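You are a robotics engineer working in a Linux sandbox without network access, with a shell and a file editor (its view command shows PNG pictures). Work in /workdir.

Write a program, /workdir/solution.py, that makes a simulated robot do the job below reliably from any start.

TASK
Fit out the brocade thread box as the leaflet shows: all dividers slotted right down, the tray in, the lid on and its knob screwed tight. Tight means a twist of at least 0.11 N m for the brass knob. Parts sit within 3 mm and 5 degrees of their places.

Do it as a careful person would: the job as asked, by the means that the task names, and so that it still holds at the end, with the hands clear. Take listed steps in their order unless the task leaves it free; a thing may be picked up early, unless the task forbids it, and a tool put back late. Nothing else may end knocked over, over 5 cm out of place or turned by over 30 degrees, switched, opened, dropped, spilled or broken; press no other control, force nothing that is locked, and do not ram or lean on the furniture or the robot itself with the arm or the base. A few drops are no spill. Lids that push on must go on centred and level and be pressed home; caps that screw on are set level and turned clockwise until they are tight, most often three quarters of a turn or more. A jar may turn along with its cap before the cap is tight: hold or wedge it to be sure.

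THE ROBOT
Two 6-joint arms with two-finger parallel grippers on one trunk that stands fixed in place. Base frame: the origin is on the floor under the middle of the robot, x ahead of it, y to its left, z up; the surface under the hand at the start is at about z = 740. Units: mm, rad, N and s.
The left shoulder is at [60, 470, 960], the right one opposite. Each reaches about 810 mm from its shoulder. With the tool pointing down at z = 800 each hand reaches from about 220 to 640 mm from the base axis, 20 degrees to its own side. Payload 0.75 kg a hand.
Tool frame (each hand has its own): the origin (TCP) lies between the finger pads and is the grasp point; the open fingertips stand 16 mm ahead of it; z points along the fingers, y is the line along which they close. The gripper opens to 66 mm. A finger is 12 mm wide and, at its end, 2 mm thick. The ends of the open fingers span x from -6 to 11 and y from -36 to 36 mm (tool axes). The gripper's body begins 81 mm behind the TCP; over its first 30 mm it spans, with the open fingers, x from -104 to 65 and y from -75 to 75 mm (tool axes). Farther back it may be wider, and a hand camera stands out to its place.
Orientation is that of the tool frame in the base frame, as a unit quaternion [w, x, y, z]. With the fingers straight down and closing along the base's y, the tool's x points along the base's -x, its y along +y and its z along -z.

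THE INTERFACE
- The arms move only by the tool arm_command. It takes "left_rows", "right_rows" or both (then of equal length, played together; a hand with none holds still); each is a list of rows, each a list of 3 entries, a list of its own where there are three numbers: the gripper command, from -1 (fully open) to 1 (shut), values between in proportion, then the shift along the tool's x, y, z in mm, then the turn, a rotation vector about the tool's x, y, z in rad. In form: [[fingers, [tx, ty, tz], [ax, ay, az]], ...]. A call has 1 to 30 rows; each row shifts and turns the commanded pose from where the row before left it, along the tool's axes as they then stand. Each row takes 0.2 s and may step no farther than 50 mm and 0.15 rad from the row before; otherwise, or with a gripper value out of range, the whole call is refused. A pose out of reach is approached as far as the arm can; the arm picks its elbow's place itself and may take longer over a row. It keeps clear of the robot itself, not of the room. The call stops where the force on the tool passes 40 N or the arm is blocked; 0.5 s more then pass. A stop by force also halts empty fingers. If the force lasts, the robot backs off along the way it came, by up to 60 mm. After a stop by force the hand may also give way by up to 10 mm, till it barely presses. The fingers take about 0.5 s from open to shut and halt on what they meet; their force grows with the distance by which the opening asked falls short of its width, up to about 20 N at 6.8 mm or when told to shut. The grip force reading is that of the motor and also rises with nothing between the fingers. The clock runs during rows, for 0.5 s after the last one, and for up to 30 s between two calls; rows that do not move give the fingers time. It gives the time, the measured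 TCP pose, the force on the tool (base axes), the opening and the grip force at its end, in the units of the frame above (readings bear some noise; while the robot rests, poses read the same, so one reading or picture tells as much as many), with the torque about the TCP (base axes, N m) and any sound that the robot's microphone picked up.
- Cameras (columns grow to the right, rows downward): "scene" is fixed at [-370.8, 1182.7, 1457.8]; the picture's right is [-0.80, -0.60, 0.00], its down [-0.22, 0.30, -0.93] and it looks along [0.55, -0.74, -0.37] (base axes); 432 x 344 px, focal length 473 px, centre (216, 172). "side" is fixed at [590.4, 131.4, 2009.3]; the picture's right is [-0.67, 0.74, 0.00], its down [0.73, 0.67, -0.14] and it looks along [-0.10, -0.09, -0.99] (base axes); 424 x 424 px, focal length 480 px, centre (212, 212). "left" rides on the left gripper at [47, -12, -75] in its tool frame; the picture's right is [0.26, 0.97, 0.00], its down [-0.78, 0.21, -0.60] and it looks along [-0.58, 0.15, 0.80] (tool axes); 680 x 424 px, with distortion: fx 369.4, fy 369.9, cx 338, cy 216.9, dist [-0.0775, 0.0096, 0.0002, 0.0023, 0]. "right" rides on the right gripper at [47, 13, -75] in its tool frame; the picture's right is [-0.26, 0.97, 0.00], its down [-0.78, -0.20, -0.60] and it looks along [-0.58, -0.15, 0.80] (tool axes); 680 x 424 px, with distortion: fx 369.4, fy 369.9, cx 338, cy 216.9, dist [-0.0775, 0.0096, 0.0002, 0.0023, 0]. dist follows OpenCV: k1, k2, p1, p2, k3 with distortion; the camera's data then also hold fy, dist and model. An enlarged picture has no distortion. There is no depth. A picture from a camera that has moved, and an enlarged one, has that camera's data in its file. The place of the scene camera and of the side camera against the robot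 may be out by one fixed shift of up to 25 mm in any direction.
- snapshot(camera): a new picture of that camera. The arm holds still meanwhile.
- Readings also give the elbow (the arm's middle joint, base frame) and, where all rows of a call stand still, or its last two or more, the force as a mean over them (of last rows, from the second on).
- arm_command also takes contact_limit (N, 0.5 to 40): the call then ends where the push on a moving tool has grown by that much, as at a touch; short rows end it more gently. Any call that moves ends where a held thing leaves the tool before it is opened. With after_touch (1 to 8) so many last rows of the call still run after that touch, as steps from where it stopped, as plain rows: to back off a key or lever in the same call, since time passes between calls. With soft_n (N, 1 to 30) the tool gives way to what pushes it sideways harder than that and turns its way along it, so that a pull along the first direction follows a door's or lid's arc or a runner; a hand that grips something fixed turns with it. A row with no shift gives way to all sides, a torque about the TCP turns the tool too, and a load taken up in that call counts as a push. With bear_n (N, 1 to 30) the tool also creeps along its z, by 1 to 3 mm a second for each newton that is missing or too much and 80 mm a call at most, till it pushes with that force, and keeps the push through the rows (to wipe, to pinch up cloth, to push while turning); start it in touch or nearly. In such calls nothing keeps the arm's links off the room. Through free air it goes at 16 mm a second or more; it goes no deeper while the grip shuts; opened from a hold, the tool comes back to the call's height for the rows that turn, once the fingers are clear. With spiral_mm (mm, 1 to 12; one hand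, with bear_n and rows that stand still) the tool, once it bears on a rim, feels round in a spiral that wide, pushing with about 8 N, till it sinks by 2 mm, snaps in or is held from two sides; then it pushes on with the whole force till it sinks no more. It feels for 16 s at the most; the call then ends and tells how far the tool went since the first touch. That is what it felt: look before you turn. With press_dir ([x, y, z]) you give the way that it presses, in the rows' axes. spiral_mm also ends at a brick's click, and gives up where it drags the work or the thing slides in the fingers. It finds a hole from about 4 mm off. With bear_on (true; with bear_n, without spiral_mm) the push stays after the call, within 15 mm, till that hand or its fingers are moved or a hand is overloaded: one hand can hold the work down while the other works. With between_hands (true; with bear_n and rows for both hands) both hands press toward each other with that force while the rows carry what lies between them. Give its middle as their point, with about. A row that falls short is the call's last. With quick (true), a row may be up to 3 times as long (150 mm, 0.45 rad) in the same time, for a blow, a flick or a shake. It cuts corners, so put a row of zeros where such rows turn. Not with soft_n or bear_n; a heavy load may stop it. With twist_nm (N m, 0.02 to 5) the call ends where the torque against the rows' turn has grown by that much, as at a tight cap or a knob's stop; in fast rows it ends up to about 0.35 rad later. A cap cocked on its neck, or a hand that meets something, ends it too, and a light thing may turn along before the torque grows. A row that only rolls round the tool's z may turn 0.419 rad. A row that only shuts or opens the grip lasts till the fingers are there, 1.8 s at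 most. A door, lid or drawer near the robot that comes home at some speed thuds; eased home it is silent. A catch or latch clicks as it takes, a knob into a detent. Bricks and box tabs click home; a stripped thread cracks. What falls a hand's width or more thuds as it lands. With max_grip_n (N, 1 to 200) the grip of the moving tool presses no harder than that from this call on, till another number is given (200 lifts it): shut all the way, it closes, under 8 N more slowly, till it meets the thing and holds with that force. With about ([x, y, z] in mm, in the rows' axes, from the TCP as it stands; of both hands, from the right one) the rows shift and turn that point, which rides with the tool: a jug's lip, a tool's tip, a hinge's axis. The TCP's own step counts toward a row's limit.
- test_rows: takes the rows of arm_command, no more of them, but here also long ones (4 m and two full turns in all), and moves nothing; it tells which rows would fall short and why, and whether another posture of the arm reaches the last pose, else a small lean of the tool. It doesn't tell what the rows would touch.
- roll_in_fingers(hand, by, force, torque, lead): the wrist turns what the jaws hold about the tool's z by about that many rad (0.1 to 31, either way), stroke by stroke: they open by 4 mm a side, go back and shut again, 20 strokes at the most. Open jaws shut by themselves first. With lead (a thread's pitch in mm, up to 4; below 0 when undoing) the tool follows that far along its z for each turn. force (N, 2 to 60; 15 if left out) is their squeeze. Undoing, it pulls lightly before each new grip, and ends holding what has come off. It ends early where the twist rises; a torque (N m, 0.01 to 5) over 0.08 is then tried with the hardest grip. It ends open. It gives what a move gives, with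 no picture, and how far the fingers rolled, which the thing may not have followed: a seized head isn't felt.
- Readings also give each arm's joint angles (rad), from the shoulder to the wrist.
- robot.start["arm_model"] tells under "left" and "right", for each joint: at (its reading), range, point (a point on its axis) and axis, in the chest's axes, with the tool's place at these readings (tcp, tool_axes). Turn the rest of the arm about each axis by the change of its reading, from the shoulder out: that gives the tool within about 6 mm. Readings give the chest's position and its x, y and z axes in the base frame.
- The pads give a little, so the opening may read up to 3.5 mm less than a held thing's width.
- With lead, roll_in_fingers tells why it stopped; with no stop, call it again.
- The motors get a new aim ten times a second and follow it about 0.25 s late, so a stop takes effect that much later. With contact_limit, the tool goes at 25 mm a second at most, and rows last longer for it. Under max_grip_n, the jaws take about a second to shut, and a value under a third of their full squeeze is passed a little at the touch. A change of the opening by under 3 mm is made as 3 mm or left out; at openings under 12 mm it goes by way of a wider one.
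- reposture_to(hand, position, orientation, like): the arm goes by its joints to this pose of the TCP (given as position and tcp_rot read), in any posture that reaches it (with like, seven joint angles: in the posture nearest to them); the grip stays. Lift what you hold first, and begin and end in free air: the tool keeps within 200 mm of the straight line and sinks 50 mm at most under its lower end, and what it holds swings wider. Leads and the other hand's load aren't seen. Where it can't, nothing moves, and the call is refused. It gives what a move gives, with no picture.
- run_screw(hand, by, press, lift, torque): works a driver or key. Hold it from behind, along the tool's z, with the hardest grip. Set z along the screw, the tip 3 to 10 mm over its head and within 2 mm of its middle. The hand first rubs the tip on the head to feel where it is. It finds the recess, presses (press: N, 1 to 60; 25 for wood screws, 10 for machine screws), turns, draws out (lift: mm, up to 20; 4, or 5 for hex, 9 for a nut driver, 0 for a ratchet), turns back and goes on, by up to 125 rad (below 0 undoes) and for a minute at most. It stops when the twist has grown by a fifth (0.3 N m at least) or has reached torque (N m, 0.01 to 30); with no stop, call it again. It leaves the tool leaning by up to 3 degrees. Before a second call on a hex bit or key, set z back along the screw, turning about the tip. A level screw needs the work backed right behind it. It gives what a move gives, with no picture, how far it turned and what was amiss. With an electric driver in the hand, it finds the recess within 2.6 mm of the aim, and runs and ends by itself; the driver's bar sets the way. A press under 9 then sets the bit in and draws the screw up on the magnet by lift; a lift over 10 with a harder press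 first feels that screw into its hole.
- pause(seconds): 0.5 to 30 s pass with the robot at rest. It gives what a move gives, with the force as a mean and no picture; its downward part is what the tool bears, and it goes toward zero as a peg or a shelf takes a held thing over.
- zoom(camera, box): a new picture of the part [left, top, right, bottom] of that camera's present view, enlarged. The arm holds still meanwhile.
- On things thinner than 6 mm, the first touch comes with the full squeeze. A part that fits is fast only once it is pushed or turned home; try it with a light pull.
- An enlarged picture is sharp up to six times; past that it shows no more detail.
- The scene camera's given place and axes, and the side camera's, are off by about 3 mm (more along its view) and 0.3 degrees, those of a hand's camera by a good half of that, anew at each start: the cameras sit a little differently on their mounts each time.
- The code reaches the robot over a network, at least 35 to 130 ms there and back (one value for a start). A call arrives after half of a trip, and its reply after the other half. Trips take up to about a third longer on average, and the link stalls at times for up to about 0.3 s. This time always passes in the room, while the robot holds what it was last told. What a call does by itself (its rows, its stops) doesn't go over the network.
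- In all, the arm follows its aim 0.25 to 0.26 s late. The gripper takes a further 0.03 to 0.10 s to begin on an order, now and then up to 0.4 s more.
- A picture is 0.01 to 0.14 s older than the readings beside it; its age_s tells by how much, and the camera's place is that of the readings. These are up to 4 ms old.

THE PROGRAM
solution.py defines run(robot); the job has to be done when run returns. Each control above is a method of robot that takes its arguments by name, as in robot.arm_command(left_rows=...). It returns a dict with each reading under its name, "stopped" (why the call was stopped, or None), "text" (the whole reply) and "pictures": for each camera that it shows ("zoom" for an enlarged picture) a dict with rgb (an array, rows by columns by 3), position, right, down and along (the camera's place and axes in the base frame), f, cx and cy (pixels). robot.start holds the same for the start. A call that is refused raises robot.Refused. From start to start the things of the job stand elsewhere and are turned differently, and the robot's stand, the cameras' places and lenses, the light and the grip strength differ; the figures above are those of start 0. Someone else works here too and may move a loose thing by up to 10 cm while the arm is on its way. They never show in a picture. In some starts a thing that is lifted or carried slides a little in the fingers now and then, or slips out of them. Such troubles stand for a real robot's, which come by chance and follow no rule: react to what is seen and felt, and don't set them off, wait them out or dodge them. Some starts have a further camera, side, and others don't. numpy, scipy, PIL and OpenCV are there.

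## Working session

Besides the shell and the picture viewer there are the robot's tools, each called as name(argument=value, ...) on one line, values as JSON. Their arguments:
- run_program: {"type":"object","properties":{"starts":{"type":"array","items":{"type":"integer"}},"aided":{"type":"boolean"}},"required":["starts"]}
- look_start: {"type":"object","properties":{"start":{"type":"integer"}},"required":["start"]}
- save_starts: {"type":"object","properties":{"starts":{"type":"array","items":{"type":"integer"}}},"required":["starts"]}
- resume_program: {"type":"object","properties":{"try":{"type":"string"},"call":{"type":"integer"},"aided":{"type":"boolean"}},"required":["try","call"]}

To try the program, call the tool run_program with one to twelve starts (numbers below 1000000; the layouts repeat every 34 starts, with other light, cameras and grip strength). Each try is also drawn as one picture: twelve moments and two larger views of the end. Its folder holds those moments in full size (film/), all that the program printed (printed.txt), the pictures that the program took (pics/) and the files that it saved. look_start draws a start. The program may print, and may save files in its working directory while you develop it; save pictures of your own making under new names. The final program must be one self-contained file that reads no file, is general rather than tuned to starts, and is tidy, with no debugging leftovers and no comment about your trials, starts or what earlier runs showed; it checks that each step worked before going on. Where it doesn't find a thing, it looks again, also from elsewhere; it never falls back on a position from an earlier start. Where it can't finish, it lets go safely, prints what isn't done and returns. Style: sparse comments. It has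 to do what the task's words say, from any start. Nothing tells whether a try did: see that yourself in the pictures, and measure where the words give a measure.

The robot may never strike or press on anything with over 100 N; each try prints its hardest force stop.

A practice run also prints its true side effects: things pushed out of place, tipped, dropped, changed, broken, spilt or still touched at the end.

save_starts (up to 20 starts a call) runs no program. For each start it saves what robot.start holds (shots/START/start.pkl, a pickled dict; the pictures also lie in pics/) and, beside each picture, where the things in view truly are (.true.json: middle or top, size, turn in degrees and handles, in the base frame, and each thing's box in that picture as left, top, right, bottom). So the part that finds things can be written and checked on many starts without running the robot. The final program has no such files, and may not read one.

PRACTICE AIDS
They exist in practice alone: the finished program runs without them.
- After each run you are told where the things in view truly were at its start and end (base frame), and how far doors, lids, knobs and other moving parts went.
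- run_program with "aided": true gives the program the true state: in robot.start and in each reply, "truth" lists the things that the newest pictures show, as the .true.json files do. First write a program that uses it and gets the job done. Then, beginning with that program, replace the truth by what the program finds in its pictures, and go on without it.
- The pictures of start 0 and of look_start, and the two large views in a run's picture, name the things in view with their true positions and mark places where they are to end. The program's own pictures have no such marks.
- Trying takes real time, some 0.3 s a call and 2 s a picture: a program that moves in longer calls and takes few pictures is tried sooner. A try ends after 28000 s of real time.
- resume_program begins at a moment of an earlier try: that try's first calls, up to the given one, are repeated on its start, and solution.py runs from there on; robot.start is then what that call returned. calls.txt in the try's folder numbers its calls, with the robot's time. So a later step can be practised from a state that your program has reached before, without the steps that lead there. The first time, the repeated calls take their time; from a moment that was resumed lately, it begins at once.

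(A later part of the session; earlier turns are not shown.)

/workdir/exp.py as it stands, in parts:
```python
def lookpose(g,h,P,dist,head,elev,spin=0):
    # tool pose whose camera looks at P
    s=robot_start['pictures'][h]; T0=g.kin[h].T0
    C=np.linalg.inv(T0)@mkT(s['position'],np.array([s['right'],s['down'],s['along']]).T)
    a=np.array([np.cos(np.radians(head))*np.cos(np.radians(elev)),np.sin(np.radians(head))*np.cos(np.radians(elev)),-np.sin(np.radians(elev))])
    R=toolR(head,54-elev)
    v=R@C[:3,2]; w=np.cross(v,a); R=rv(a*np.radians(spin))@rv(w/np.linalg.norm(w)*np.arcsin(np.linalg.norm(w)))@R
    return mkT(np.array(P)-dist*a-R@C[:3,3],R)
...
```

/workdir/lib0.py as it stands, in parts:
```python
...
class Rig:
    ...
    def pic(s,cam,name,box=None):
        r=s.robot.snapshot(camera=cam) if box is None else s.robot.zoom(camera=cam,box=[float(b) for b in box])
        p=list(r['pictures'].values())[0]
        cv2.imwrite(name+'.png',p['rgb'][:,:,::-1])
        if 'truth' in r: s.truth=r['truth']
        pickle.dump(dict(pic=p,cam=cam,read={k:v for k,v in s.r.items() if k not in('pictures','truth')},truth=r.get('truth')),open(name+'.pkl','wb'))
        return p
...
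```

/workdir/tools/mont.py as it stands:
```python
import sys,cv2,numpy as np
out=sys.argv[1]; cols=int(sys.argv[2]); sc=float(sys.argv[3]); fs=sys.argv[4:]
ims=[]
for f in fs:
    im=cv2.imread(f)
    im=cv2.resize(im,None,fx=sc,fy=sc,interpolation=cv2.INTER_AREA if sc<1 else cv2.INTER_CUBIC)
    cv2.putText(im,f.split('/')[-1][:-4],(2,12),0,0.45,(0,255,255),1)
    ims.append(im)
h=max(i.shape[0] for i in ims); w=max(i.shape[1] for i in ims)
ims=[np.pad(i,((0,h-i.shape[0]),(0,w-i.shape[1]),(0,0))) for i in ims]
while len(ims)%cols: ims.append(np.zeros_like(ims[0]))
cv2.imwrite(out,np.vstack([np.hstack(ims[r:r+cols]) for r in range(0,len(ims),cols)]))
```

run_program(starts=[4,1,9], aided=true)

```text
start 4: the program ran to its end; ended at 147 s after 136 calls; force stops 0; side effects: none; picture: runs/007_start4/film.png
truly, at the start (base frame, mm): low divider middle [365.0, 250.0, 757.0], turned -90.0 degrees; cross divider middle [405.0, 250.0, 766.0], turned -90.0 degrees; low divider middle [445.0, 250.0, 757.0], turned -90.0 degrees; cross divider middle [485.0, 250.0, 766.0], turned -90.0 degrees; long divider middle [525.0, 250.0, 766.0], turned -90.0 degrees; low divider middle [565.0, 250.0, 757.0], turned -90.0 degrees; cross divider middle [605.0, 250.0, 766.0], turned -90.0 degrees; long divider middle [645.0, 250.0, 766.0], turned -90.0 degrees; lift-out tray middle [415.0, -270.0, 759.0], turned -87.0 degrees; brocade lid middle [595.0, -270.0, 768.0], turned -92.0 degrees; brass knob middle [335.0, -95.0, 755.0], turned -24.0 degrees; brocade thread box middle [525.0, -10.0, 785.0], turned -90.0 degrees; cartonnage board middle [505.0, -10.0, 749.0], turned -90.0 degrees
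truly, at the end (base frame, mm): low divider middle [365.0, 250.0, 757.0], turned -90.0 degrees; cross divider middle [405.0, 250.0, 766.0], turned -90.0 degrees; low divider middle [445.0, 250.0, 757.0], turned -90.0 degrees; cross divider middle [485.0, 250.0, 766.0], turned -90.0 degrees; long divider middle [525.0, 250.0, 766.0], turned -90.0 degrees; low divider middle [565.0, 250.0, 757.0], turned -90.0 degrees; cross divider middle [605.0, 250.0, 766.0], turned -90.0 degrees; long divider middle [645.0, 250.0, 766.0], turned -90.0 degrees; lift-out tray middle [415.0, -270.0, 759.0], turned -87.0 degrees; brocade lid middle [595.0, -270.0, 768.0], turned -92.0 degrees; brass knob middle [335.0, -95.0, 755.0], turned -24.0 degrees
6, -1.1] [-0.09, 0.06, -0.04]
move       t  118.2 perr [-1.5   0.12 -9.19] qerr [ 0.89 12.38 11.14  4.13 -7.55  1.  ] F [1.2, 1.1, -1.9] [0.02, -0.06, -0.06]
pause      t  119.3 perr [-1.7   0.02 -8.09] qerr [ 0.12 10.5  10.31  6.45 -5.69 -6.58] F [0.3, -0.5, -1.2] [0.05, -0.1, -0.01]
move       t  120.8 perr [-1.3   0.06  2.45] qerr [-0.02 -7.84  5.07  4.58 -1.31  2.6 ] F [-3.4, -2.9, -0.9] [0.06, -0.14, 0.02]
pause      t  121.9 perr [-1.    0.56  2.35] qerr [-0.5  -5.7   2.    6.76 -0.4  -2.59] F [-3.7, -2.7, -1.2] [0.06, -0.08, 0.0]
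move       t  123.4 perr [ 1.63  0.24 -5.74] qerr [-3.11 16.69 -5.36  4.56  1.91 -5.2 ] F [4.5, 1.8, -0.2] [-0.03, -0.11, -0.04]
pause      t  124.5 perr [ 0.53  0.14 -5.94] qerr [-2.97 14.74 -1.17  6.63  1.83 -5.9 ] F [4.3, 3.1, -0.4] [-0.05, -0.06, -0.04]
move       t  126.2 perr [-2.75  1.62  6.03] qerr [ -0.08 -12.8    0.86  19.92   7.77 -13.27] F [-1.3, -1.2, -0.1] [-0.04, 0.11, 0.01]
pause      t  127.3 perr [-2.15  1.52  6.03] qerr [  0.48 -12.46   0.65  14.93   6.1  -13.04] F [-1.8, -0.6, 1.7] [-0.04, 0.11, -0.03]
move       t  129.3 perr [-0.66  2.62 -6.62] qerr [ 2.36 15.17 -1.    3.45 -8.33 -7.33] F [2.0, 2.8, -0.5] [0.08, -0.03, 0.04]
pause      t  130.4 perr [-0.46  2.22 -6.22] qerr [ 2.83 14.3  -0.77  0.21 -7.13 -3.37] F [1.2, 4.2, -0.7] [0.13, -0.01, 0.01]
move       t  131.9 perr [-0.41 -1.47  3.42] qerr [-2.08 -9.97  5.01  0.67  1.86 -2.46] F [-3.5, -2.2, 0.0] [0.06, -0.1, 0.0]
pause      t  133.0 perr [-0.31 -0.27  3.42] qerr [-2.72 -6.89  1.12  7.78  3.54 -3.98] F [-3.1, -2.5, -0.4] [0.02, -0.12, -0.02]
move       t  134.5 perr [-1.81 -0.04  0.86] qerr [  1.28 -15.46  24.21   2.76 -17.11  -7.9 ] F [-3.9, -5.0, -1.9] [0.04, -0.01, 0.02]
pause      t  135.5 perr [-1.11  0.16  2.06] qerr [ 1.19 -9.52  9.7   1.37 -7.52 -6.62] F [-3.8, -4.6, -2.2] [0.08, -0.06, -0.03]
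move       t  137.1 perr [-2.33  0.33 -7.75] qerr [  0.64  12.31   3.4    9.83   1.49 -11.22] F [2.5, 5.4, -0.4] [-0.02, 0.08, -0.01]
pause      t  138.1 perr [-2.13  0.03 -7.65] qerr [  0.69   8.97   9.16   7.91  -5.09 -12.79] F [2.4, 4.7, 0.8] [-0.1, 0.09, -0.01]
move       t  141.8 perr [-1.41  0.16  1.7 ] qerr [-2.94 -8.15 10.28 12.97 -4.59 -5.74] F [-5.1, -2.7, -1.0] [0.04, -0.13, -0.02]
pause      t  142.9 perr [-1.31  0.36  1.8 ] qerr [-3.38 -6.78  7.77 14.78 -2.45 -6.21] F [-3.6, -2.2, -1.3] [0.0, -0.1, -0.03]
move       t  146.8 perr [ 0.4  2.5 -1. ] qerr [ -3.12  -5.14   6.91  14.23 -15.39 -13.25] F [0.6, 0.2, 1.2] [0.05, -0.12, -0.05]

start 1: the program ran to its end; ended at 134 s after 136 calls; force stops 0; side effects: none; picture: runs/007_start1/film.png
truly, at the start (base frame, mm): low divider middle [415.0, 300.0, 757.0], turned -90.0 degrees; cross divider middle [455.0, 300.0, 766.0], turned -90.0 degrees; low divider middle [495.0, 300.0, 757.0], turned -90.0 degrees; cross divider middle [535.0, 300.0, 766.0], turned -90.0 degrees; long divider middle [575.0, 300.0, 766.0], turned -90.0 degrees; low divider middle [615.0, 300.0, 757.0], turned -90.0 degrees; cross divider middle [655.0, 300.0, 766.0], turned -90.0 degrees; long divider middle [695.0, 300.0, 766.0], turned -90.0 degrees; lift-out tray middle [465.0, -220.0, 759.0], turned -87.0 degrees; brocade lid middle [645.0, -220.0, 768.0], turned -92.0 degrees; brass knob middle [414.0, -85.0, 755.0], turned 132.0 degrees; brocade thread box middle [575.0, 40.0, 785.0], turned -90.0 degrees; cartonnage board middle [555.0, 40.0, 749.0], turned -90.0 degrees
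truly, at the end (base frame, mm): low divider middle [415.0, 300.0, 757.0], turned -90.0 degrees; cross divider middle [455.0, 300.0, 766.0], turned -90.0 degrees; low divider middle [495.0, 300.0, 757.0], turned -90.0 degrees; cross divider middle [535.0, 300.0, 766.0], turned -90.0 degrees; long divider middle [575.0, 300.0, 766.0], turned -90.0 degrees; low divider middle [615.0, 300.0, 757.0], turned -90.0 degrees; cross divider middle [655.0, 300.0, 766.0], turned -90.0 degrees; long divider middle [695.0, 300.0, 766.0], turned -90.0 degrees; lift-out tray middle [465.0, -220.0, 759.0], turned -87.0 degrees; brocade lid middle [645.0, -220.0, 768.0], turned -92.0 degrees; brass knob middle [414.0, -85.0, 755.0], turned 132.0 degrees
0.08, -0.02, 0.0]
move       t  110.1 perr [  1.74  -2.06 -13.27] qerr [-5.94 15.09 17.16  2.5  -6.03 -0.27] F [-0.3, -0.8, -1.3] [-0.01, -0.06, -0.01]
pause      t  111.2 perr [  1.24  -2.76 -11.87] qerr [-6.56 13.71 14.92  3.52 -0.41 -1.9 ] F [-0.6, 0.4, -2.3] [0.04, -0.1, -0.02]
move       t  112.8 perr [ 0.87 -1.44 -2.  ] qerr [-4.45  7.54 -6.67  2.62  9.33 -0.17] F [2.6, 2.1, 0.4] [-0.09, 0.05, 0.04]
pause      t  113.8 perr [ 0.47 -0.84 -3.3 ] qerr [-3.89  7.56 -1.47  6.2   2.6  -3.94] F [3.8, 1.6, -0.3] [-0.07, 0.03, 0.02]
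move       t  114.8 perr [ 0.41 -0.11 -8.03] qerr [ -5.75  20.2   -6.24  14.89   7.06 -15.23] F [5.3, 3.2, -0.2] [-0.02, 0.07, -0.02]
pause      t  115.9 perr [ 0.41 -0.21 -8.13] qerr [ -5.91  20.1   -5.72  14.99   6.72 -15.56] F [4.5, 3.6, 0.6] [0.04, 0.06, 0.05]
move       t  117.7 perr [-2.69 -1.34  1.17] qerr [ -0.59 -13.38  19.46  10.61 -10.93 -10.03] F [-3.0, -3.7, 0.1] [0.09, -0.05, 0.0]
pause      t  118.7 perr [-2.09 -1.14  1.27] qerr [ -0.77 -12.43  17.88   8.92 -11.61  -9.53] F [-2.5, -4.0, 0.4] [0.07, 0.01, -0.02]
move       t  120.4 perr [ 0.27  0.76 -8.12] qerr [-0.23 16.48 -1.06  3.44 -4.42 -0.71] F [3.9, 4.3, -1.0] [-0.02, -0.05, 0.0]
pause      t  121.4 perr [-0.23  0.86 -8.22] qerr [ 0.55 15.76  0.45  3.52 -5.06 -2.  ] F [2.4, 3.6, 0.1] [-0.06, -0.04, -0.01]
move       t  122.8 perr [ 0.1   3.32 -5.38] qerr [ 0.94 14.22 -3.87 10.45 -6.42 -1.37] F [4.5, 4.1, -0.1] [0.08, -0.01, -0.03]
pause      t  123.9 perr [-0.5   2.32 -5.48] qerr [ 0.97 12.1  -0.75  8.64 -4.83  0.27] F [3.1, 3.4, 0.0] [0.06, -0.03, -0.02]
move       t  125.5 perr [ 1.57 -0.81 -5.79] qerr [-4.48 13.2  -2.12  2.59  3.01 -8.1 ] F [2.9, 2.9, 0.7] [-0.1, 0.06, 0.02]
pause      t  126.5 perr [ 1.27 -0.71 -5.79] qerr [-4.17 10.87  2.03  3.91 -1.92 -7.59] F [3.8, 2.3, 0.8] [-0.07, 0.03, 0.05]
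move       t  127.8 perr [-3.3  -2.25  0.91] qerr [  0.99 -14.55  20.83   4.14  -5.44  -6.71] F [-2.5, -5.0, -1.0] [0.09, -0.02, -0.01]
pause      t  128.8 perr [-2.3  -1.75  1.51] qerr [  1.23 -10.92  12.76   0.6   -1.21  -3.3 ] F [-2.3, -3.9, -1.2] [0.13, -0.07, 0.01]
move       t  130.8 perr [-1.63 -2.19  1.52] qerr [ -3.7  -11.6   14.81   5.4   -3.59  -2.74] F [-5.2, -3.2, -1.7] [-0.02, -0.08, -0.04]
pause      t  131.9 perr [-1.63 -1.99  1.52] qerr [ -3.46 -10.68  13.32   5.57  -2.43  -6.81] F [-4.3, -2.3, -0.5] [0.01, -0.05, -0.03]
move       t  134.3 perr [1.  1.  0.5] qerr [-13.66  -4.1    1.24  16.89  -9.38 -23.73] F [2.1, 0.9, 0.7] [0.08, -0.07, -0.01]

start 9: the program ran to its end; ended at 154 s after 136 calls; force stops 0; side effects: none; picture: runs/007_start9/film.png
truly, at the start (base frame, mm): low divider middle [315.0, 300.0, 757.0], turned -90.0 degrees; cross divider middle [355.0, 300.0, 766.0], turned -90.0 degrees; low divider middle [395.0, 300.0, 757.0], turned -90.0 degrees; cross divider middle [435.0, 300.0, 766.0], turned -90.0 degrees; long divider middle [475.0, 300.0, 766.0], turned -90.0 degrees; low divider middle [515.0, 300.0, 757.0], turned -90.0 degrees; cross divider middle [555.0, 300.0, 766.0], turned -90.0 degrees; long divider middle [595.0, 300.0, 766.0], turned -90.0 degrees; lift-out tray middle [352.0, -239.0, 759.0], turned -106.0 degrees; brocade lid middle [545.0, -220.0, 768.0], turned -92.0 degrees; brass knob middle [322.0, -47.0, 755.0], turned -151.0 degrees; brocade thread box middle [475.0, 40.0, 785.0], turned -90.0 degrees; cartonnage board middle [455.0, 40.0, 749.0], turned -90.0 degrees; thread box leaflet middle [774.0, 58.0, 873.0], turned -92.0 degrees
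truly, at the end (base frame, mm): low divider middle [315.0, 300.0, 757.0], turned -90.0 degrees; cross divider middle [355.0, 300.0, 766.0], turned -90.0 degrees; low divider middle [395.0, 300.0, 757.0], turned -90.0 degrees; cross divider middle [435.0, 300.0, 766.0], turned -90.0 degrees; long divider middle [475.0, 300.0, 766.0], turned -90.0 degrees; low divider middle [515.0, 300.0, 757.0], turned -90.0 degrees; cross divider middle [555.0, 300.0, 766.0], turned -90.0 degrees; long divider middle [595.0, 300.0, 766.0], turned -90.0 degrees; lift-out tray middle [352.0, -239.0, 759.0], turned -106.0 degrees; brocade lid middle [545.0, -220.0, 768.0], turned -92.0 degrees; brass knob middle [322.0, -47.0, 755.0], turned -151.0 degrees
6, -0.09, -0.03]
move       t  123.8 perr [-1.63 -0.42  2.05] qerr [ -2.58 -12.56  16.65  10.35  -6.88   4.94] F [-6.0, -4.5, -2.1] [0.05, -0.02, -0.01]
pause      t  124.9 perr [-1.23 -0.62  2.35] qerr [ -3.31 -11.    12.8   10.39  -4.54   4.41] F [-6.3, -4.1, -2.1] [0.07, -0.04, -0.03]
move       t  126.9 perr [  0.81   0.89 -10.18] qerr [-2.72 16.34  6.54  7.01 -6.55 -4.57] F [3.0, 3.5, 0.1] [0.07, -0.02, 0.04]
pause      t  128.0 perr [ 0.81  0.69 -9.68] qerr [-3.01 15.92  5.59  7.06 -5.15 -3.22] F [4.2, 4.3, 0.5] [0.08, -0.04, 0.04]
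move       t  129.3 perr [ 1.21 -3.31  2.46] qerr [-8.25 -3.74 -1.25  5.06  5.79  6.52] F [-6.9, -4.3, -2.4] [0.02, -0.09, -0.01]
pause      t  130.4 perr [ 0.91 -2.81  2.56] qerr [-7.99 -5.37  1.47  7.28  3.11  4.28] F [-4.3, -3.6, -2.1] [0.0, -0.08, -0.01]
move       t  133.2 perr [-0.53  0.08 -7.18] qerr [ -2.45  17.2   -6.42  10.19   7.4  -12.84] F [3.2, 5.2, 0.3] [-0.01, 0.06, 0.0]
pause      t  134.3 perr [-0.23 -0.22 -7.18] qerr [ -2.16  16.77  -5.83   6.81   6.93 -11.13] F [3.4, 4.5, -0.4] [-0.03, 0.07, -0.02]
move       t  135.7 perr [ 1.21  2.62 -2.38] qerr [ 3.   12.48 -8.61 -4.06 -1.88  9.91] F [2.2, 2.7, -0.2] [0.05, -0.09, -0.01]
pause      t  136.8 perr [ 0.51  1.92 -3.08] qerr [ 2.22 12.02 -6.11 -1.32 -0.03  8.43] F [2.3, 3.4, 0.1] [0.03, -0.08, 0.0]
move       t  138.6 perr [-1.98 -3.2   1.41] qerr [  2.28 -15.43  20.88  -1.95  -5.64   0.03] F [-1.8, -4.0, -1.0] [0.05, 0.02, 0.02]
pause      t  139.7 perr [-0.98 -2.4   1.41] qerr [  1.67 -11.54  14.81  -3.92  -4.02   1.51] F [-2.5, -4.9, -1.6] [0.12, 0.01, 0.03]
move       t  142.9 perr [ 0.53  0.58 -5.16] qerr [-2.41 11.57  0.13  6.59 -3.88 -0.9 ] F [2.9, 4.1, 0.3] [-0.06, 0.01, 0.03]
pause      t  144.0 perr [-0.57  0.48 -5.36] qerr [-1.82  8.98  4.67  9.1  -5.94 -4.18] F [2.2, 3.1, -0.2] [0.02, 0.05, 0.01]
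move       t  145.6 perr [-2.32 -2.88  1.28] qerr [ -3.86 -14.65  21.19   7.43  -6.08  -2.18] F [-5.0, -3.4, 0.0] [0.02, -0.09, 0.01]
pause      t  146.7 perr [-2.02 -2.48  1.18] qerr [ -4.48 -12.4   17.81   9.78  -4.39  -4.88] F [-4.3, -3.6, -1.1] [-0.01, -0.07, 0.01]
move       t  150.1 perr [-0.59  0.09 -4.71] qerr [ 0.1  10.62 -3.4   4.67  3.47 -1.4 ] F [2.4, 3.0, -0.1] [-0.08, 0.05, -0.05]
pause      t  151.2 perr [-0.39 -0.11 -4.61] qerr [ 0.22  9.8  -1.99  1.86  2.    0.6 ] F [1.9, 3.6, -0.5] [-0.07, 0.02, -0.02]
move       t  154.2 perr [-1.3 -1.2 -5.2] qerr [-22.9   -0.05  17.52  19.66  -9.41 -21.18] F [-0.2, -0.3, -2.7] [0.07, -0.08, -0.02]
```

```bash
cd /workdir; ls -d runs/*; cd $(ls -d runs/* | tail -1); python3 ../../tools/mont.py /tmp/m.png 4 0.6 left0[0-5].png right0[0-5].png
```

```text
runs/003_start1
runs/004_start28
runs/005_start28
runs/006_start28
runs/007_start1
runs/007_start4
runs/007_start9
```

View /tmp/m.png

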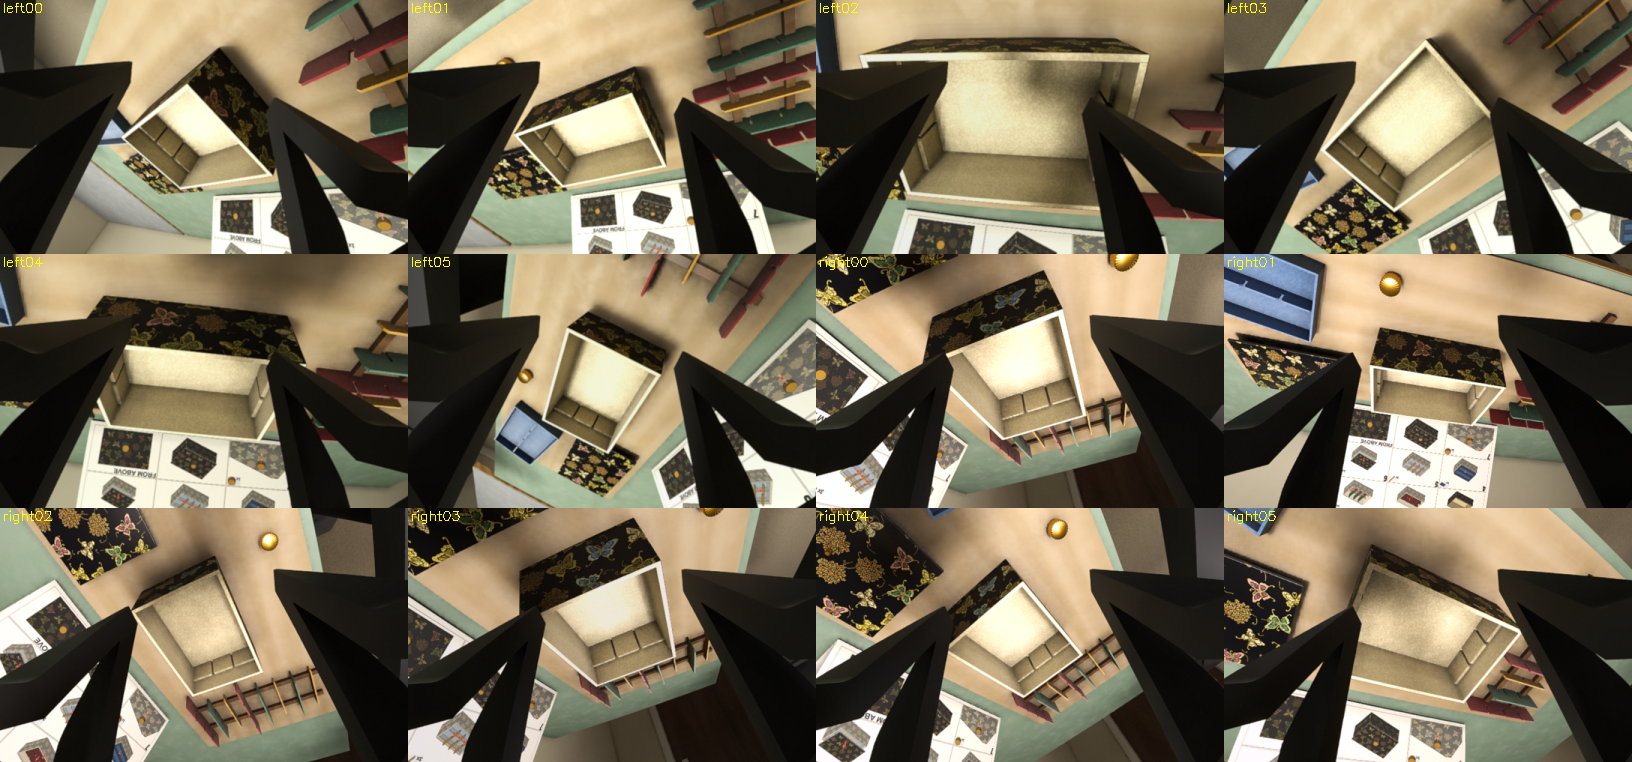

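```bash
mkdir -p /workdir/src; cd /workdir/src; cat > a_geom.py <<'E'
"""Fits out the brocade thread box: dividers, tray, lid and knob, in the leaflet's order."""
import cv2
import numpy as np
from scipy.ndimage import gaussian_filter1d
from scipy.spatial.transform import Rotation

UP = np.array([0., 0., 1.])
HANDS = ('left', 'right')


# ---------------------------------------------------------------- geometry

def unit(v):
    v = np.asarray(v, float)
    return v / np.maximum(np.linalg.norm(v, axis=-1, keepdims=True), 1e-9)


def rot(v):
    return cv2.Rodrigues(np.asarray(v, float))[0]


def rotvec(R):
    return Rotation.from_matrix(R).as_rotvec()


def pose(p=(0, 0, 0), R=None):
    T = np.eye(4)
    T[:3, 3] = p
    if R is not None:
        T[:3, :3] = R
    return T


def turned(p, yaw):
    return pose(p, rot([0, 0, yaw]))


def inv(T):
    return pose(-T[:3, :3].T @ T[:3, 3], T[:3, :3].T)


def apply(T, P):
    return np.asarray(P, float) @ T[:3, :3].T + T[:3, 3]


def yaw_of(T):
    return np.arctan2(T[1, 0], T[0, 0])


def tilt_of(T):
    return np.degrees(np.arccos(np.clip(T[2, 2], -1, 1)))


def nudge(T, d):
    """T shifted by d[:3] and turned by d[3:], both in its own axes."""
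    return T @ pose(d[:3], rot(d[3:]))


def offset(A, B):
    """The d for which nudge(A, d) is B."""
    D = inv(A) @ B
    return np.r_[D[:3, 3], rotvec(D[:3, :3])]


def raised(T, dz):
    return pose((0, 0, dz)) @ T


def spread(mm, deg):
    """Covariance of a pose from its standard deviations."""
    return np.diag(np.r_[np.ones(3) * mm, np.radians(np.ones(3) * deg)] ** 2)

E
cat > b_shapes.py <<'E'

# ---------------------------------------------------------------- the parts

BOX = np.array([200., 140., 78.])
WALL, FLOOR, LEDGE, LINER = 4., 4., 46., 5.
TRAY = np.array([188., 128., 26.])
TRAY_WALL, TRAY_FLOOR, SPINE_TOP = 2., 2., 24.
CARD, SLOT, MOUTH, CORNER = 3., 4., 2.5, 4.
LONG_AT, CROSS_AT, LOW_AT = (-22., 22.), (-48., 0., 48.), (-46., 0., 46.)
BRIGHT = unit([1, 1, 1])
HUES = {'long': unit([1, -.7, -.3]), 'cross': unit([-1, .6, .4]), 'low': unit([.7, .3, -1]), 'tray': unit([-1, 0, 1])}


class Shape:
    """Edges of a part as points, each with the two faces that meet there, and the blocks that hide them."""

    def __init__(self, hue=None):
        self.hue, self.rows, self.blocks = hue, [], []

    def edge(self, a, b, n1, n2, convex=True, key=None, step=4., weight=1.):
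        a, b, n1, n2 = (np.array(v, float) for v in (a, b, n1, n2))
        t = unit(b - a)
        into = unit(np.cross(n1, t))
        into *= np.sign(into @ n2) * (-1 if convex else 1)
        n = max(1, int(round(np.linalg.norm(b - a) / step)))
        key = np.zeros(3) if key is None else key
        for s in (np.arange(n) + .5) / n:
            self.rows.append(np.r_[a + s * (b - a), t, n1, n2, into, key, weight])

    def ring(self, hx, hy, z, n1, outward, **more):
        for sx, sy in ((1, 0), (-1, 0), (0, 1), (0, -1)):
            c, d = np.array([sx * hx, sy * hy, z]), np.array([abs(sy) * hx, abs(sx) * hy, 0])
            self.edge(c - d, c + d, n1, (sx * outward, sy * outward, 0), **more)

    def posts(self, hx, hy, z0, z1, convex=True, **more):
        s = 1 if convex else -1
        for sx in (-1, 1):
            for sy in (-1, 1):
                self.edge((sx * hx, sy * hy, z0), (sx * hx, sy * hy, z1), (s * sx, 0, 0), (0, s * sy, 0), convex, **more)

    def block(self, lo, hi):
        self.blocks.append(np.sort([lo, hi], axis=0))

    def shell(self, size, wall, floor):
        hx, hy, h = size[0] / 2, size[1] / 2, size[2]
        self.block((-hx, -hy, 0), (hx, hy, floor))
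        for s in (-1, 1):
            self.block((s * hx, -hy, 0), (s * (hx - wall), hy, h))
            self.block((-hx, s * hy, 0), (hx, s * (hy - wall), h))

    def card(self, length, z0, z1, slots, depth, corner):
        """An upright card along x; slots are cut from above if depth > 0, else from below."""
        h = length / 2

        def side(z, d):
            line = [(-h + corner, z)]
            for x in slots if d else ():
                m = np.sign(d) * MOUTH
                line += [(x - SLOT / 2 - MOUTH, z), (x - SLOT / 2, z - m), (x - SLOT / 2, z - d),
                         (x + SLOT / 2, z - d), (x + SLOT / 2, z - m), (x + SLOT / 2 + MOUTH, z)]
            return line + [(h - corner, z)]
        loop = (side(z0, min(depth, 0)) + [(h, z0 + corner), (h, z1 - corner)]
                + side(z1, max(depth, 0))[::-1] + [(-h, z1 - corner), (-h, z0 + corner)])
        for (xa, za), (xb, zb) in zip(loop, loop[1:] + loop[:1]):
            if np.hypot(xb - xa, zb - za) < 4.5:
                continue
            n = unit([zb - za, 0, xa - xb])
            for s in (-1, 1):
                y = s * CARD / 2
                self.edge((xa, y, za), (xb, y, zb), n, (0, s, 0), key=BRIGHT if n[2] > .9 else None,
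                          step=4. if abs(n[2]) > .9 else 2.5)
        self.block((-h, -CARD / 2, z0), (h, CARD / 2, z1))

    def done(self):
        r = np.array(self.rows)
        self.points, self.tangents, self.n1, self.n2, self.into, self.keys = (r[:, i:i + 3] for i in range(0, 18, 3))
        self.weights = r[:, 18]
        self.blocks = np.array(self.blocks, float)
        return self


def box_shape():
    s = Shape()
    hx, hy, h = BOX[0] / 2, BOX[1] / 2, BOX[2]
    ix, iy = hx - WALL, hy - WALL
    s.ring(hx, hy, h, UP, 1, key=BRIGHT, step=5.)
    s.ring(ix, iy, h, UP, -1, key=BRIGHT, step=5.)
    s.ring(hx, hy, 0, -UP, 1, step=10., weight=.5)
    s.posts(hx, hy, 0, h, step=8.)
    s.shell(BOX, WALL, FLOOR)
    for e in (-1, 1):
        x = e * (ix - LINER)
        cuts = (-iy - SLOT / 2,) + LONG_AT + (iy + SLOT / 2,)
        for a, b in zip(cuts, cuts[1:]):
            s.edge((x, a + 5, LEDGE), (x, b - 5, LEDGE), UP, (-e, 0, 0), key=BRIGHT, step=6.)
            s.edge((e * ix, a + 5, LEDGE), (e * ix, b - 5, LEDGE), UP, (-e, 0, 0), False, key=BRIGHT, step=6.)
            s.block((x, a + SLOT / 2, 0), (e * ix, b - SLOT / 2, LEDGE))
        for y in LONG_AT:
            for d in (-1, 1):
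                s.edge((x, y + d * SLOT / 2, FLOOR + 6), (x, y + d * SLOT / 2, LEDGE - 4), (-e, 0, 0), (0, -d, 0), step=5.)
    return s.done()


def tray_shape():
    s = Shape(HUES['tray'])
    hx, hy, h = TRAY[0] / 2, TRAY[1] / 2, TRAY[2]
    s.ring(hx, hy, h, UP, 1, key=BRIGHT, step=5.)
    s.ring(hx - TRAY_WALL, hy - TRAY_WALL, h, UP, -1, key=BRIGHT, step=5.)
    s.ring(hx - TRAY_WALL, hy - TRAY_WALL, TRAY_FLOOR, UP, -1, convex=False, key=BRIGHT, step=8., weight=.7)
    s.ring(hx, hy, 0, -UP, 1, step=8., weight=.7)
    s.posts(hx, hy, 0, h)
    s.shell(TRAY, TRAY_WALL, TRAY_FLOOR)
    s.card(TRAY[0] - 2 * TRAY_WALL, TRAY_FLOOR, SPINE_TOP, LOW_AT, 11., 0.)
    return s.done()


def divider_shape(kind):
    s = Shape(HUES[kind])
    length, height, slots, depth = DIVIDERS[kind]
    s.card(length, 0., height, slots, depth, CORNER)
    return s.done()


DIVIDERS = {'long': (189., 40., CROSS_AT, 20.), 'cross': (129., 40., LONG_AT, -20.), 'low': (121., 22., (0.,), -11.)}
SHAPES = {'box': box_shape(), 'tray': tray_shape(), **{k: divider_shape(k) for k in DIVIDERS}}

E
cat > c_vision.py <<'E'

# ---------------------------------------------------------------- vision

class View:
    """A picture with its camera's pose T; hidden marks the pixels that the hand's own fingers cover."""

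    def __init__(self, pic):
        self.rgb = np.asarray(pic['rgb'], np.float32)
        self.h, self.w = self.rgb.shape[:2]
        self.f = np.array([pic['f'], pic.get('fy', pic['f'])], float)
        self.c = np.array([pic['cx'], pic['cy']], float) - .5
        self.dist = np.array(pic.get('dist', np.zeros(5)), float)
        u, _, v = np.linalg.svd(np.array([pic['right'], pic['down'], pic['along']], float).T)
        self.T = pose(pic['position'], u @ v)
        self.hidden = np.zeros((self.h, self.w), np.uint8)
        self.smooth = cv2.GaussianBlur(self.rgb, (0, 0), .7)
        self.maps = {}

    def pixels(self, C):
        """Pixels of points given in the camera's frame."""
        n = np.clip(C[..., :2] / np.maximum(C[..., 2:], 1.), -1.8, 1.8)
        if self.dist.any():
            k1, k2, p1, p2, k3 = self.dist
            x, y = n[..., 0], n[..., 1]
            r = x * x + y * y
            k = 1 + r * (k1 + r * (k2 + r * k3))
            n = np.stack([x * k + 2 * p1 * x * y + p2 * (r + 2 * x * x), y * k + p1 * (r + 2 * y * y) + 2 * p2 * x * y], -1)
        return n * self.f + self.c

    def project(self, P):
        return self.pixels(apply(inv(self.T), P))

    def on_plane(self, uv, z):
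        K = np.array([[self.f[0], 0, self.c[0]], [0, self.f[1], self.c[1]], [0, 0, 1]])
        n = cv2.undistortPoints(np.asarray(uv, float).reshape(-1, 1, 2), K, self.dist)[:, 0]
        d = np.c_[n, np.ones(len(n))] @ self.T[:3, :3].T
        return self.T[:3, 3] + d * ((z - self.T[2, 3]) / np.minimum(d[:, 2:], -1e-3))

    def clear(self, uv, margin=3):
        x, y = np.round(uv[..., 0]).astype(int), np.round(uv[..., 1]).astype(int)
        ok = (x >= margin) & (x < self.w - margin) & (y >= margin) & (y < self.h - margin)
        return ok & (self.hidden[np.clip(y, 0, self.h - 1), np.clip(x, 0, self.w - 1)] == 0)


def blocked(eye, P, blocks, slack=.4):
    """Which of the points P lie behind one of the blocks, seen from eye."""
    d = eye - P
    d = np.where(np.abs(d) < 1e-9, 1e-9, d)[:, None]
    a, b = (blocks[:, 0] + slack - P[:, None]) / d, (blocks[:, 1] - slack - P[:, None]) / d
    near, far = np.minimum(a, b).max(2), np.maximum(a, b).min(2)
    return ((near < far) & (far > 0) & (near < 1)).any(1)


class Edges:
    """The edge points of a shape at pose T that a view should show; others are (blocks, pose) that may hide them."""

    def __init__(self, view, shape, T, others=()):
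        eye = apply(inv(T), view.T[:3, 3])
        M = inv(view.T) @ T
        look = unit(eye - shape.points)
        c1, c2 = (shape.n1 * look).sum(1), (shape.n2 * look).sum(1)
        C = apply(M, shape.points)
        ok = (np.maximum(c1, c2) > .02) & (C[:, 2] > 20) & view.clear(view.pixels(C))
        ok &= np.abs((shape.tangents * look).sum(1)) < .97
        ok &= ~blocked(eye, shape.points, shape.blocks)
        for blocks, U in others:
            ok &= ~blocked(apply(inv(U), view.T[:3, 3]), apply(inv(U) @ T, shape.points), blocks)
        P, c1, c2 = shape.points[ok], c1[ok], c2[ok]
        self.view, self.points, self.weights = view, P, shape.weights[ok]

        def px(Q):
            return view.pixels(apply(M, Q))
        self.uv = px(P)
        self.along = unit(px(P + .1 * shape.tangents[ok]) - self.uv)
        normal = self.along[:, ::-1] * [1, -1]
        # Normals point toward the first face if it shows, else toward the part.
        toward = np.where((c1 > 0)[:, None], shape.into[ok], -shape.n1[ok])
        self.normal = normal * np.where((normal * (px(P + .1 * toward) - self.uv)).sum(1) < 0, -1, 1)[:, None]
        crease = (c1 > 0) & (c2 > 0)
        self.keys = np.where(crease[:, None], shape.keys[ok], 0. if shape.hue is None else shape.hue)
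        self.weights = self.weights * np.where(crease & ~shape.keys[ok].any(1), .5, 1.)
        moves = [np.broadcast_to(e, P.shape) for e in np.eye(3)] + [np.cross(e, P) for e in np.eye(3)]
        self.J = np.stack([((px(P + 1e-3 * m) - self.uv) * self.normal).sum(1) * 1e3 for m in moves], 1)

    def profiles(self, reach):
        """Edge strength along each normal, -reach to reach pixels: on a scale up to 1, and as plain slope."""
        steps = np.arange(-reach - 1, reach + 2)
        at = (self.uv[:, None] + steps[:, None] * self.normal[:, None]).astype(np.float32)
        line = 0
        for k in (-3, -1.5, 0, 1.5, 3):
            m = at + (k * self.along[:, None]).astype(np.float32)
            line = line + cv2.remap(self.view.smooth, m[..., 0], m[..., 1], cv2.INTER_LINEAR, borderMode=cv2.BORDER_REPLICATE) / 5
        slope = line[:, 2:] - line[:, :-2]
        g = slope / (line[:, 1:-1] + 25)
        size = np.linalg.norm(g, axis=2)
        lean = (g * self.keys[:, None]).sum(2)
        size = np.where(self.keys.any(1)[:, None], np.clip(4 * lean, 0, size), size)
        size *= self.view.clear(at[:, 1:-1], 1)
        return size ** 2 / (size ** 2 + .12 ** 2), np.linalg.norm(slope, axis=2) * (size > .06)


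class Fit:
    def __init__(self, T, cov, score=0., count=0):
        self.T, self.cov, self.score, self.count = T, cov, score, count

    def good(self, score=.5, count=40):
        return self.score >= score and self.count >= count


def peaks(slope):
    """Local maxima of the profiles, with their fractional offsets."""
    a, b, c = slope[:, :-2], slope[:, 1:-1], slope[:, 2:]
    top = (b > a) & (b >= c) & (b > 0)
    return np.pad(top, ((0, 0), (1, 1))), np.pad(np.clip(.5 * (a - c) / np.minimum(a - 2 * b + c, -1e-6), -.5, .5), ((0, 0), (1, 1)))


def vote(sets, centre, cov, rng):
    """The pose step, drawn from about centre, that puts most edge points on edges."""
    J = np.vstack([e.J for e in sets])
    w = np.concatenate([e.weights for e in sets])
    reach = int(np.clip(np.percentile(np.abs(J @ centre) + 3 * np.sqrt(((J @ cov) * J).sum(1)), 90), 5, 70))
    got = [e.profiles(reach) for e in sets]
    marks = np.pad(np.vstack([s * peaks(p)[0] for s, p in got]), ((0, 0), (12, 12)))
    rows, info = np.arange(len(J)), np.linalg.inv(cov)
    mean, now = centre, cov
    for _ in range(9):
        blur = float(np.clip(.35 * np.median(np.sqrt(((J @ now) * J).sum(1))), .9, 5))
        field = marks.copy()
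        for k in range(1, int(2.5 * blur) + 1):
            near = np.exp(-.5 * (k / blur) ** 2) * marks
            field[:, k:] = np.maximum(field[:, k:], near[:, :-k])
            field[:, :-k] = np.maximum(field[:, :-k], near[:, k:])
        D = mean + rng.standard_normal((700, 6)) @ np.linalg.cholesky(now).T
        at = np.clip(np.rint(D @ J.T).astype(int) + reach + 12, 0, field.shape[1] - 1)
        score = field[rows, at] @ w / w.sum() - .002 * (((D - centre) @ info) * (D - centre)).sum(1)
        best = D[np.argsort(-score)[:35]]
        mean, now = best.mean(0), 1.3 * np.cov(best.T) + .05 * now
    return mean


def fit(views, shape, T0, cov, others=(), tries=2):
    """Fits a shape's pose to the views, given that it lies at T0 with that covariance."""
    rng = np.random.default_rng(0)
    best, info = Fit(T0, cov), np.linalg.inv(cov)

    def edges(T):
        sets = [Edges(v, shape, T, others) for v in views]
        return [e for e in sets if len(e.uv)]
    for _ in range(tries):
        T = T0
        for scale in (1., .15):
            sets = edges(T)
            if sum(len(e.uv) for e in sets) < 12:
                return best
            T = nudge(T, vote(sets, np.zeros(6), cov * scale, rng))
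        result = None
        for gate in (3., 2., 1.5, 1.2, 1.2):
            sets = edges(T)
            if not sets:
                break
            J = np.vstack([e.J for e in sets])
            w = np.concatenate([e.weights for e in sets])
            strength, slope = (np.vstack(x) for x in zip(*[e.profiles(5) for e in sets]))
            top, frac = peaks(slope)
            where = np.arange(-5, 6) + frac
            scale = np.concatenate([np.full(len(e.uv), np.clip(e.view.f[0] / 900, 1, 1.6)) for e in sets])[:, None]
            merit = top * strength * np.exp(-.5 * (where / (gate * scale)) ** 2)
            rows, k = np.arange(len(J)), merit.argmax(1)
            miss, merit = where[rows, k], merit[rows, k]
            W = w * merit / 1.5 ** 2
            H = (J.T * W) @ J + info
            T = nudge(T, np.linalg.solve(H, J.T @ (W * miss) + info @ offset(T, T0)))
            result = Fit(T, np.linalg.inv(H), float(w @ merit / w.sum()), int((merit > .3).sum()))
        if result and result.score > best.score:
            best = result
        if best.score > .75:
            break
    return best


def edge_maps(view, slack):
    """Edge strength in eight directions, widened by slack pixels."""
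    if slack not in view.maps:
        log = np.log(view.smooth + 25)
        gx, gy = cv2.Sobel(log, -1, 1, 0) / 4, cv2.Sobel(log, -1, 0, 1) / 4
        full = np.sqrt((gx * gx + gy * gy).sum(2)) + 1e-6
        maps = []
        for a in np.arange(8) * np.pi / 8:
            g = np.linalg.norm(gx * np.float32(np.cos(a)) + gy * np.float32(np.sin(a)), axis=2)
            m = (g * g / (g * g + .15 ** 2) * (g > .95 * full) * (view.hidden == 0)).astype(np.float32)
            m = cv2.dilate(cv2.blur(m, (3, 3)), np.ones((slack, slack), np.uint8))
            m = cv2.GaussianBlur(m, (0, 0), slack / 3)
            maps.append(m - .7 * cv2.blur(m, (8 * slack, 8 * slack)))
        view.maps[slack] = np.array(maps)
    return view.maps[slack]


def sweep(view, shape, T, shifts, slack=5):
    """How well the shape's edges meet the picture's, for T moved by each of the shifts."""
    e = Edges(view, shape, T)
    if len(e.uv) < 12:
        return np.full(len(shifts), -1.)
    keep = slice(None, None, max(1, len(e.uv) // 100))
    uv = view.project(apply(T, e.points[keep])[None] + np.asarray(shifts)[:, None])
    way = np.rint(np.arctan2(e.normal[keep, 1], e.normal[keep, 0]) * 8 / np.pi).astype(int) % 8
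    x, y = np.clip(np.rint(uv[..., 0]).astype(int), 0, view.w - 1), np.clip(np.rint(uv[..., 1]).astype(int), 0, view.h - 1)
    return (edge_maps(view, slack)[way, y, x] * view.clear(uv)) @ e.weights[keep] / e.weights[keep].sum()

E
cd /workdir; cat > tools/dev.py <<'E'
import sys,glob,pickle,os,time,json
for f in sorted(glob.glob('/workdir/src/[a-f]_*.py')): exec(compile(open(f).read(),f,'exec'))
np.set_printoptions(precision=2,suppress=True,linewidth=200)
def draw(view,items,sc=1):
    im=cv2.resize(view.rgb[:,:,::-1].astype(np.uint8),None,fx=sc,fy=sc,interpolation=cv2.INTER_CUBIC)
    for it in items:
        e=Edges(view,it[0],it[1],it[3] if len(it)>3 else ())
        for p in e.uv: cv2.circle(im,tuple(np.rint(((p+.5)*sc-.5)*16).astype(int)),14,it[2],-1,cv2.LINE_AA,4)
    return im
def sheet(ims,cols,out='/tmp/m.png',sc=1):
    ims=[cv2.resize(i,None,fx=sc,fy=sc,interpolation=cv2.INTER_AREA) if sc!=1 else i for i in ims]
    h=max(i.shape[0] for i in ims); w=max(i.shape[1] for i in ims)
    ims=[np.pad(i,((0,h-i.shape[0]),(0,w-i.shape[1]),(0,0))) for i in ims]
    while len(ims)%cols: ims.append(np.zeros_like(ims[0]))
    cv2.imwrite(out,np.vstack([np.hstack(ims[r:r+cols]) for r in range(0,len(ims),cols)]))
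def grid(r,step):
    a=np.arange(-r,r+.1,step); return np.array([(x,y,0) for x in a for y in a])
def camcov(view,T,mm,deg):
    # covariance of T (own axes) from a camera that is off by mm and deg
    M=inv(T)@view.T; p=M[:3,3]; A=np.eye(6); A[:3,3:]=np.cross(p,np.eye(3)).T
    return A@spread(mm,deg)@A.T
E
cat > /tmp/t1.py <<'E'
exec(open('/workdir/tools/dev.py').read())
B={'4':(525,-10),'1':(575,40),'9':(475,40)}
ims=[];out={}
for s in B:
  TB=turned((*B[s],746),-np.pi/2)
  for h in HANDS:
    D=[pickle.load(open(f'/workdir/runs/007_start{s}/{h}{i:02d}.pkl','rb')) for i in range(22)]
    mx=np.percentile([d['pic']['rgb'].max(2) for d in D],85,axis=0); mask=cv2.dilate(cv2.morphologyEx((mx<75).astype(np.uint8),cv2.MORPH_OPEN,np.ones((5,5))),np.ones((7,7)))
    sc=[]
    for i,d in enumerate(D):
        t=time.time();v=View(d['pic']); v.hidden=mask
        G=grid(60,3); S=sweep(v,SHAPES['box'],TB,G,7); T=pose(G[S.argmax()])@TB
        F=fit([v],SHAPES['box'],T,spread(5,2.5),tries=4)
        F=fit([v],SHAPES['box'],F.T,spread(3,1),tries=1)
        sc.append(F.score); out[s,h,i]=dict(Tc=TB@inv(F.T)@v.T,Tr=v.T,F=(F.T,F.cov,F.score),read=d['read'],TB=TB)
        if s=='4' and i<3: ims.append(draw(v,[(SHAPES['box'],TB,(255,0,0)),(SHAPES['box'],F.T,(0,0,255))]))
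    print(s,h,np.array(sc),time.time()-t)
pickle.dump(out,open('/tmp/cal.pkl','wb'))
sheet(ims,3,sc=.9)
E
python3 /tmp/t1.py
```

```text
4 left [0.7  0.68 0.67 0.65 0.72 0.61 0.68 0.66 0.67 0.7  0.69 0.73 0.73 0.67 0.66 0.72 0.69 0.7  0.66 0.68 0.71 0.69] 0.3985559940338135
4 right [0.7  0.71 0.74 0.73 0.79 0.79 0.8  0.77 0.76 0.7  0.75 0.76 0.71 0.76 0.76 0.75 0.69 0.75 0.71 0.72 0.75 0.8 ] 0.23938703536987305
1 left [0.6  0.74 0.68 0.68 0.74 0.66 0.74 0.68 0.7  0.74 0.73 0.75 0.76 0.73 0.7  0.77 0.73 0.66 0.7  0.72 0.73 0.73] 0.4390420913696289
1 right [0.76 0.79 0.8  0.74 0.8  0.8  0.74 0.82 0.8  0.75 0.78 0.77 0.78 0.82 0.79 0.8  0.76 0.8  0.79 0.81 0.8  0.82] 0.3872373104095459
9 left [0.54 0.73 0.65 0.71 0.64 0.76 0.62 0.75 0.61 0.73 0.75 0.61 0.57 0.73 0.69 0.71 0.7  0.75 0.75 0.77 0.76 0.7 ] 0.39284491539001465
9 right [0.77 0.75 0.82 0.78 0.78 0.76 0.78 0.79 0.78 0.69 0.76 0.76 0.78 0.8  0.81 0.8  0.74 0.77 0.76 0.79 0.75 0.7 ] 0.45973658561706543
```

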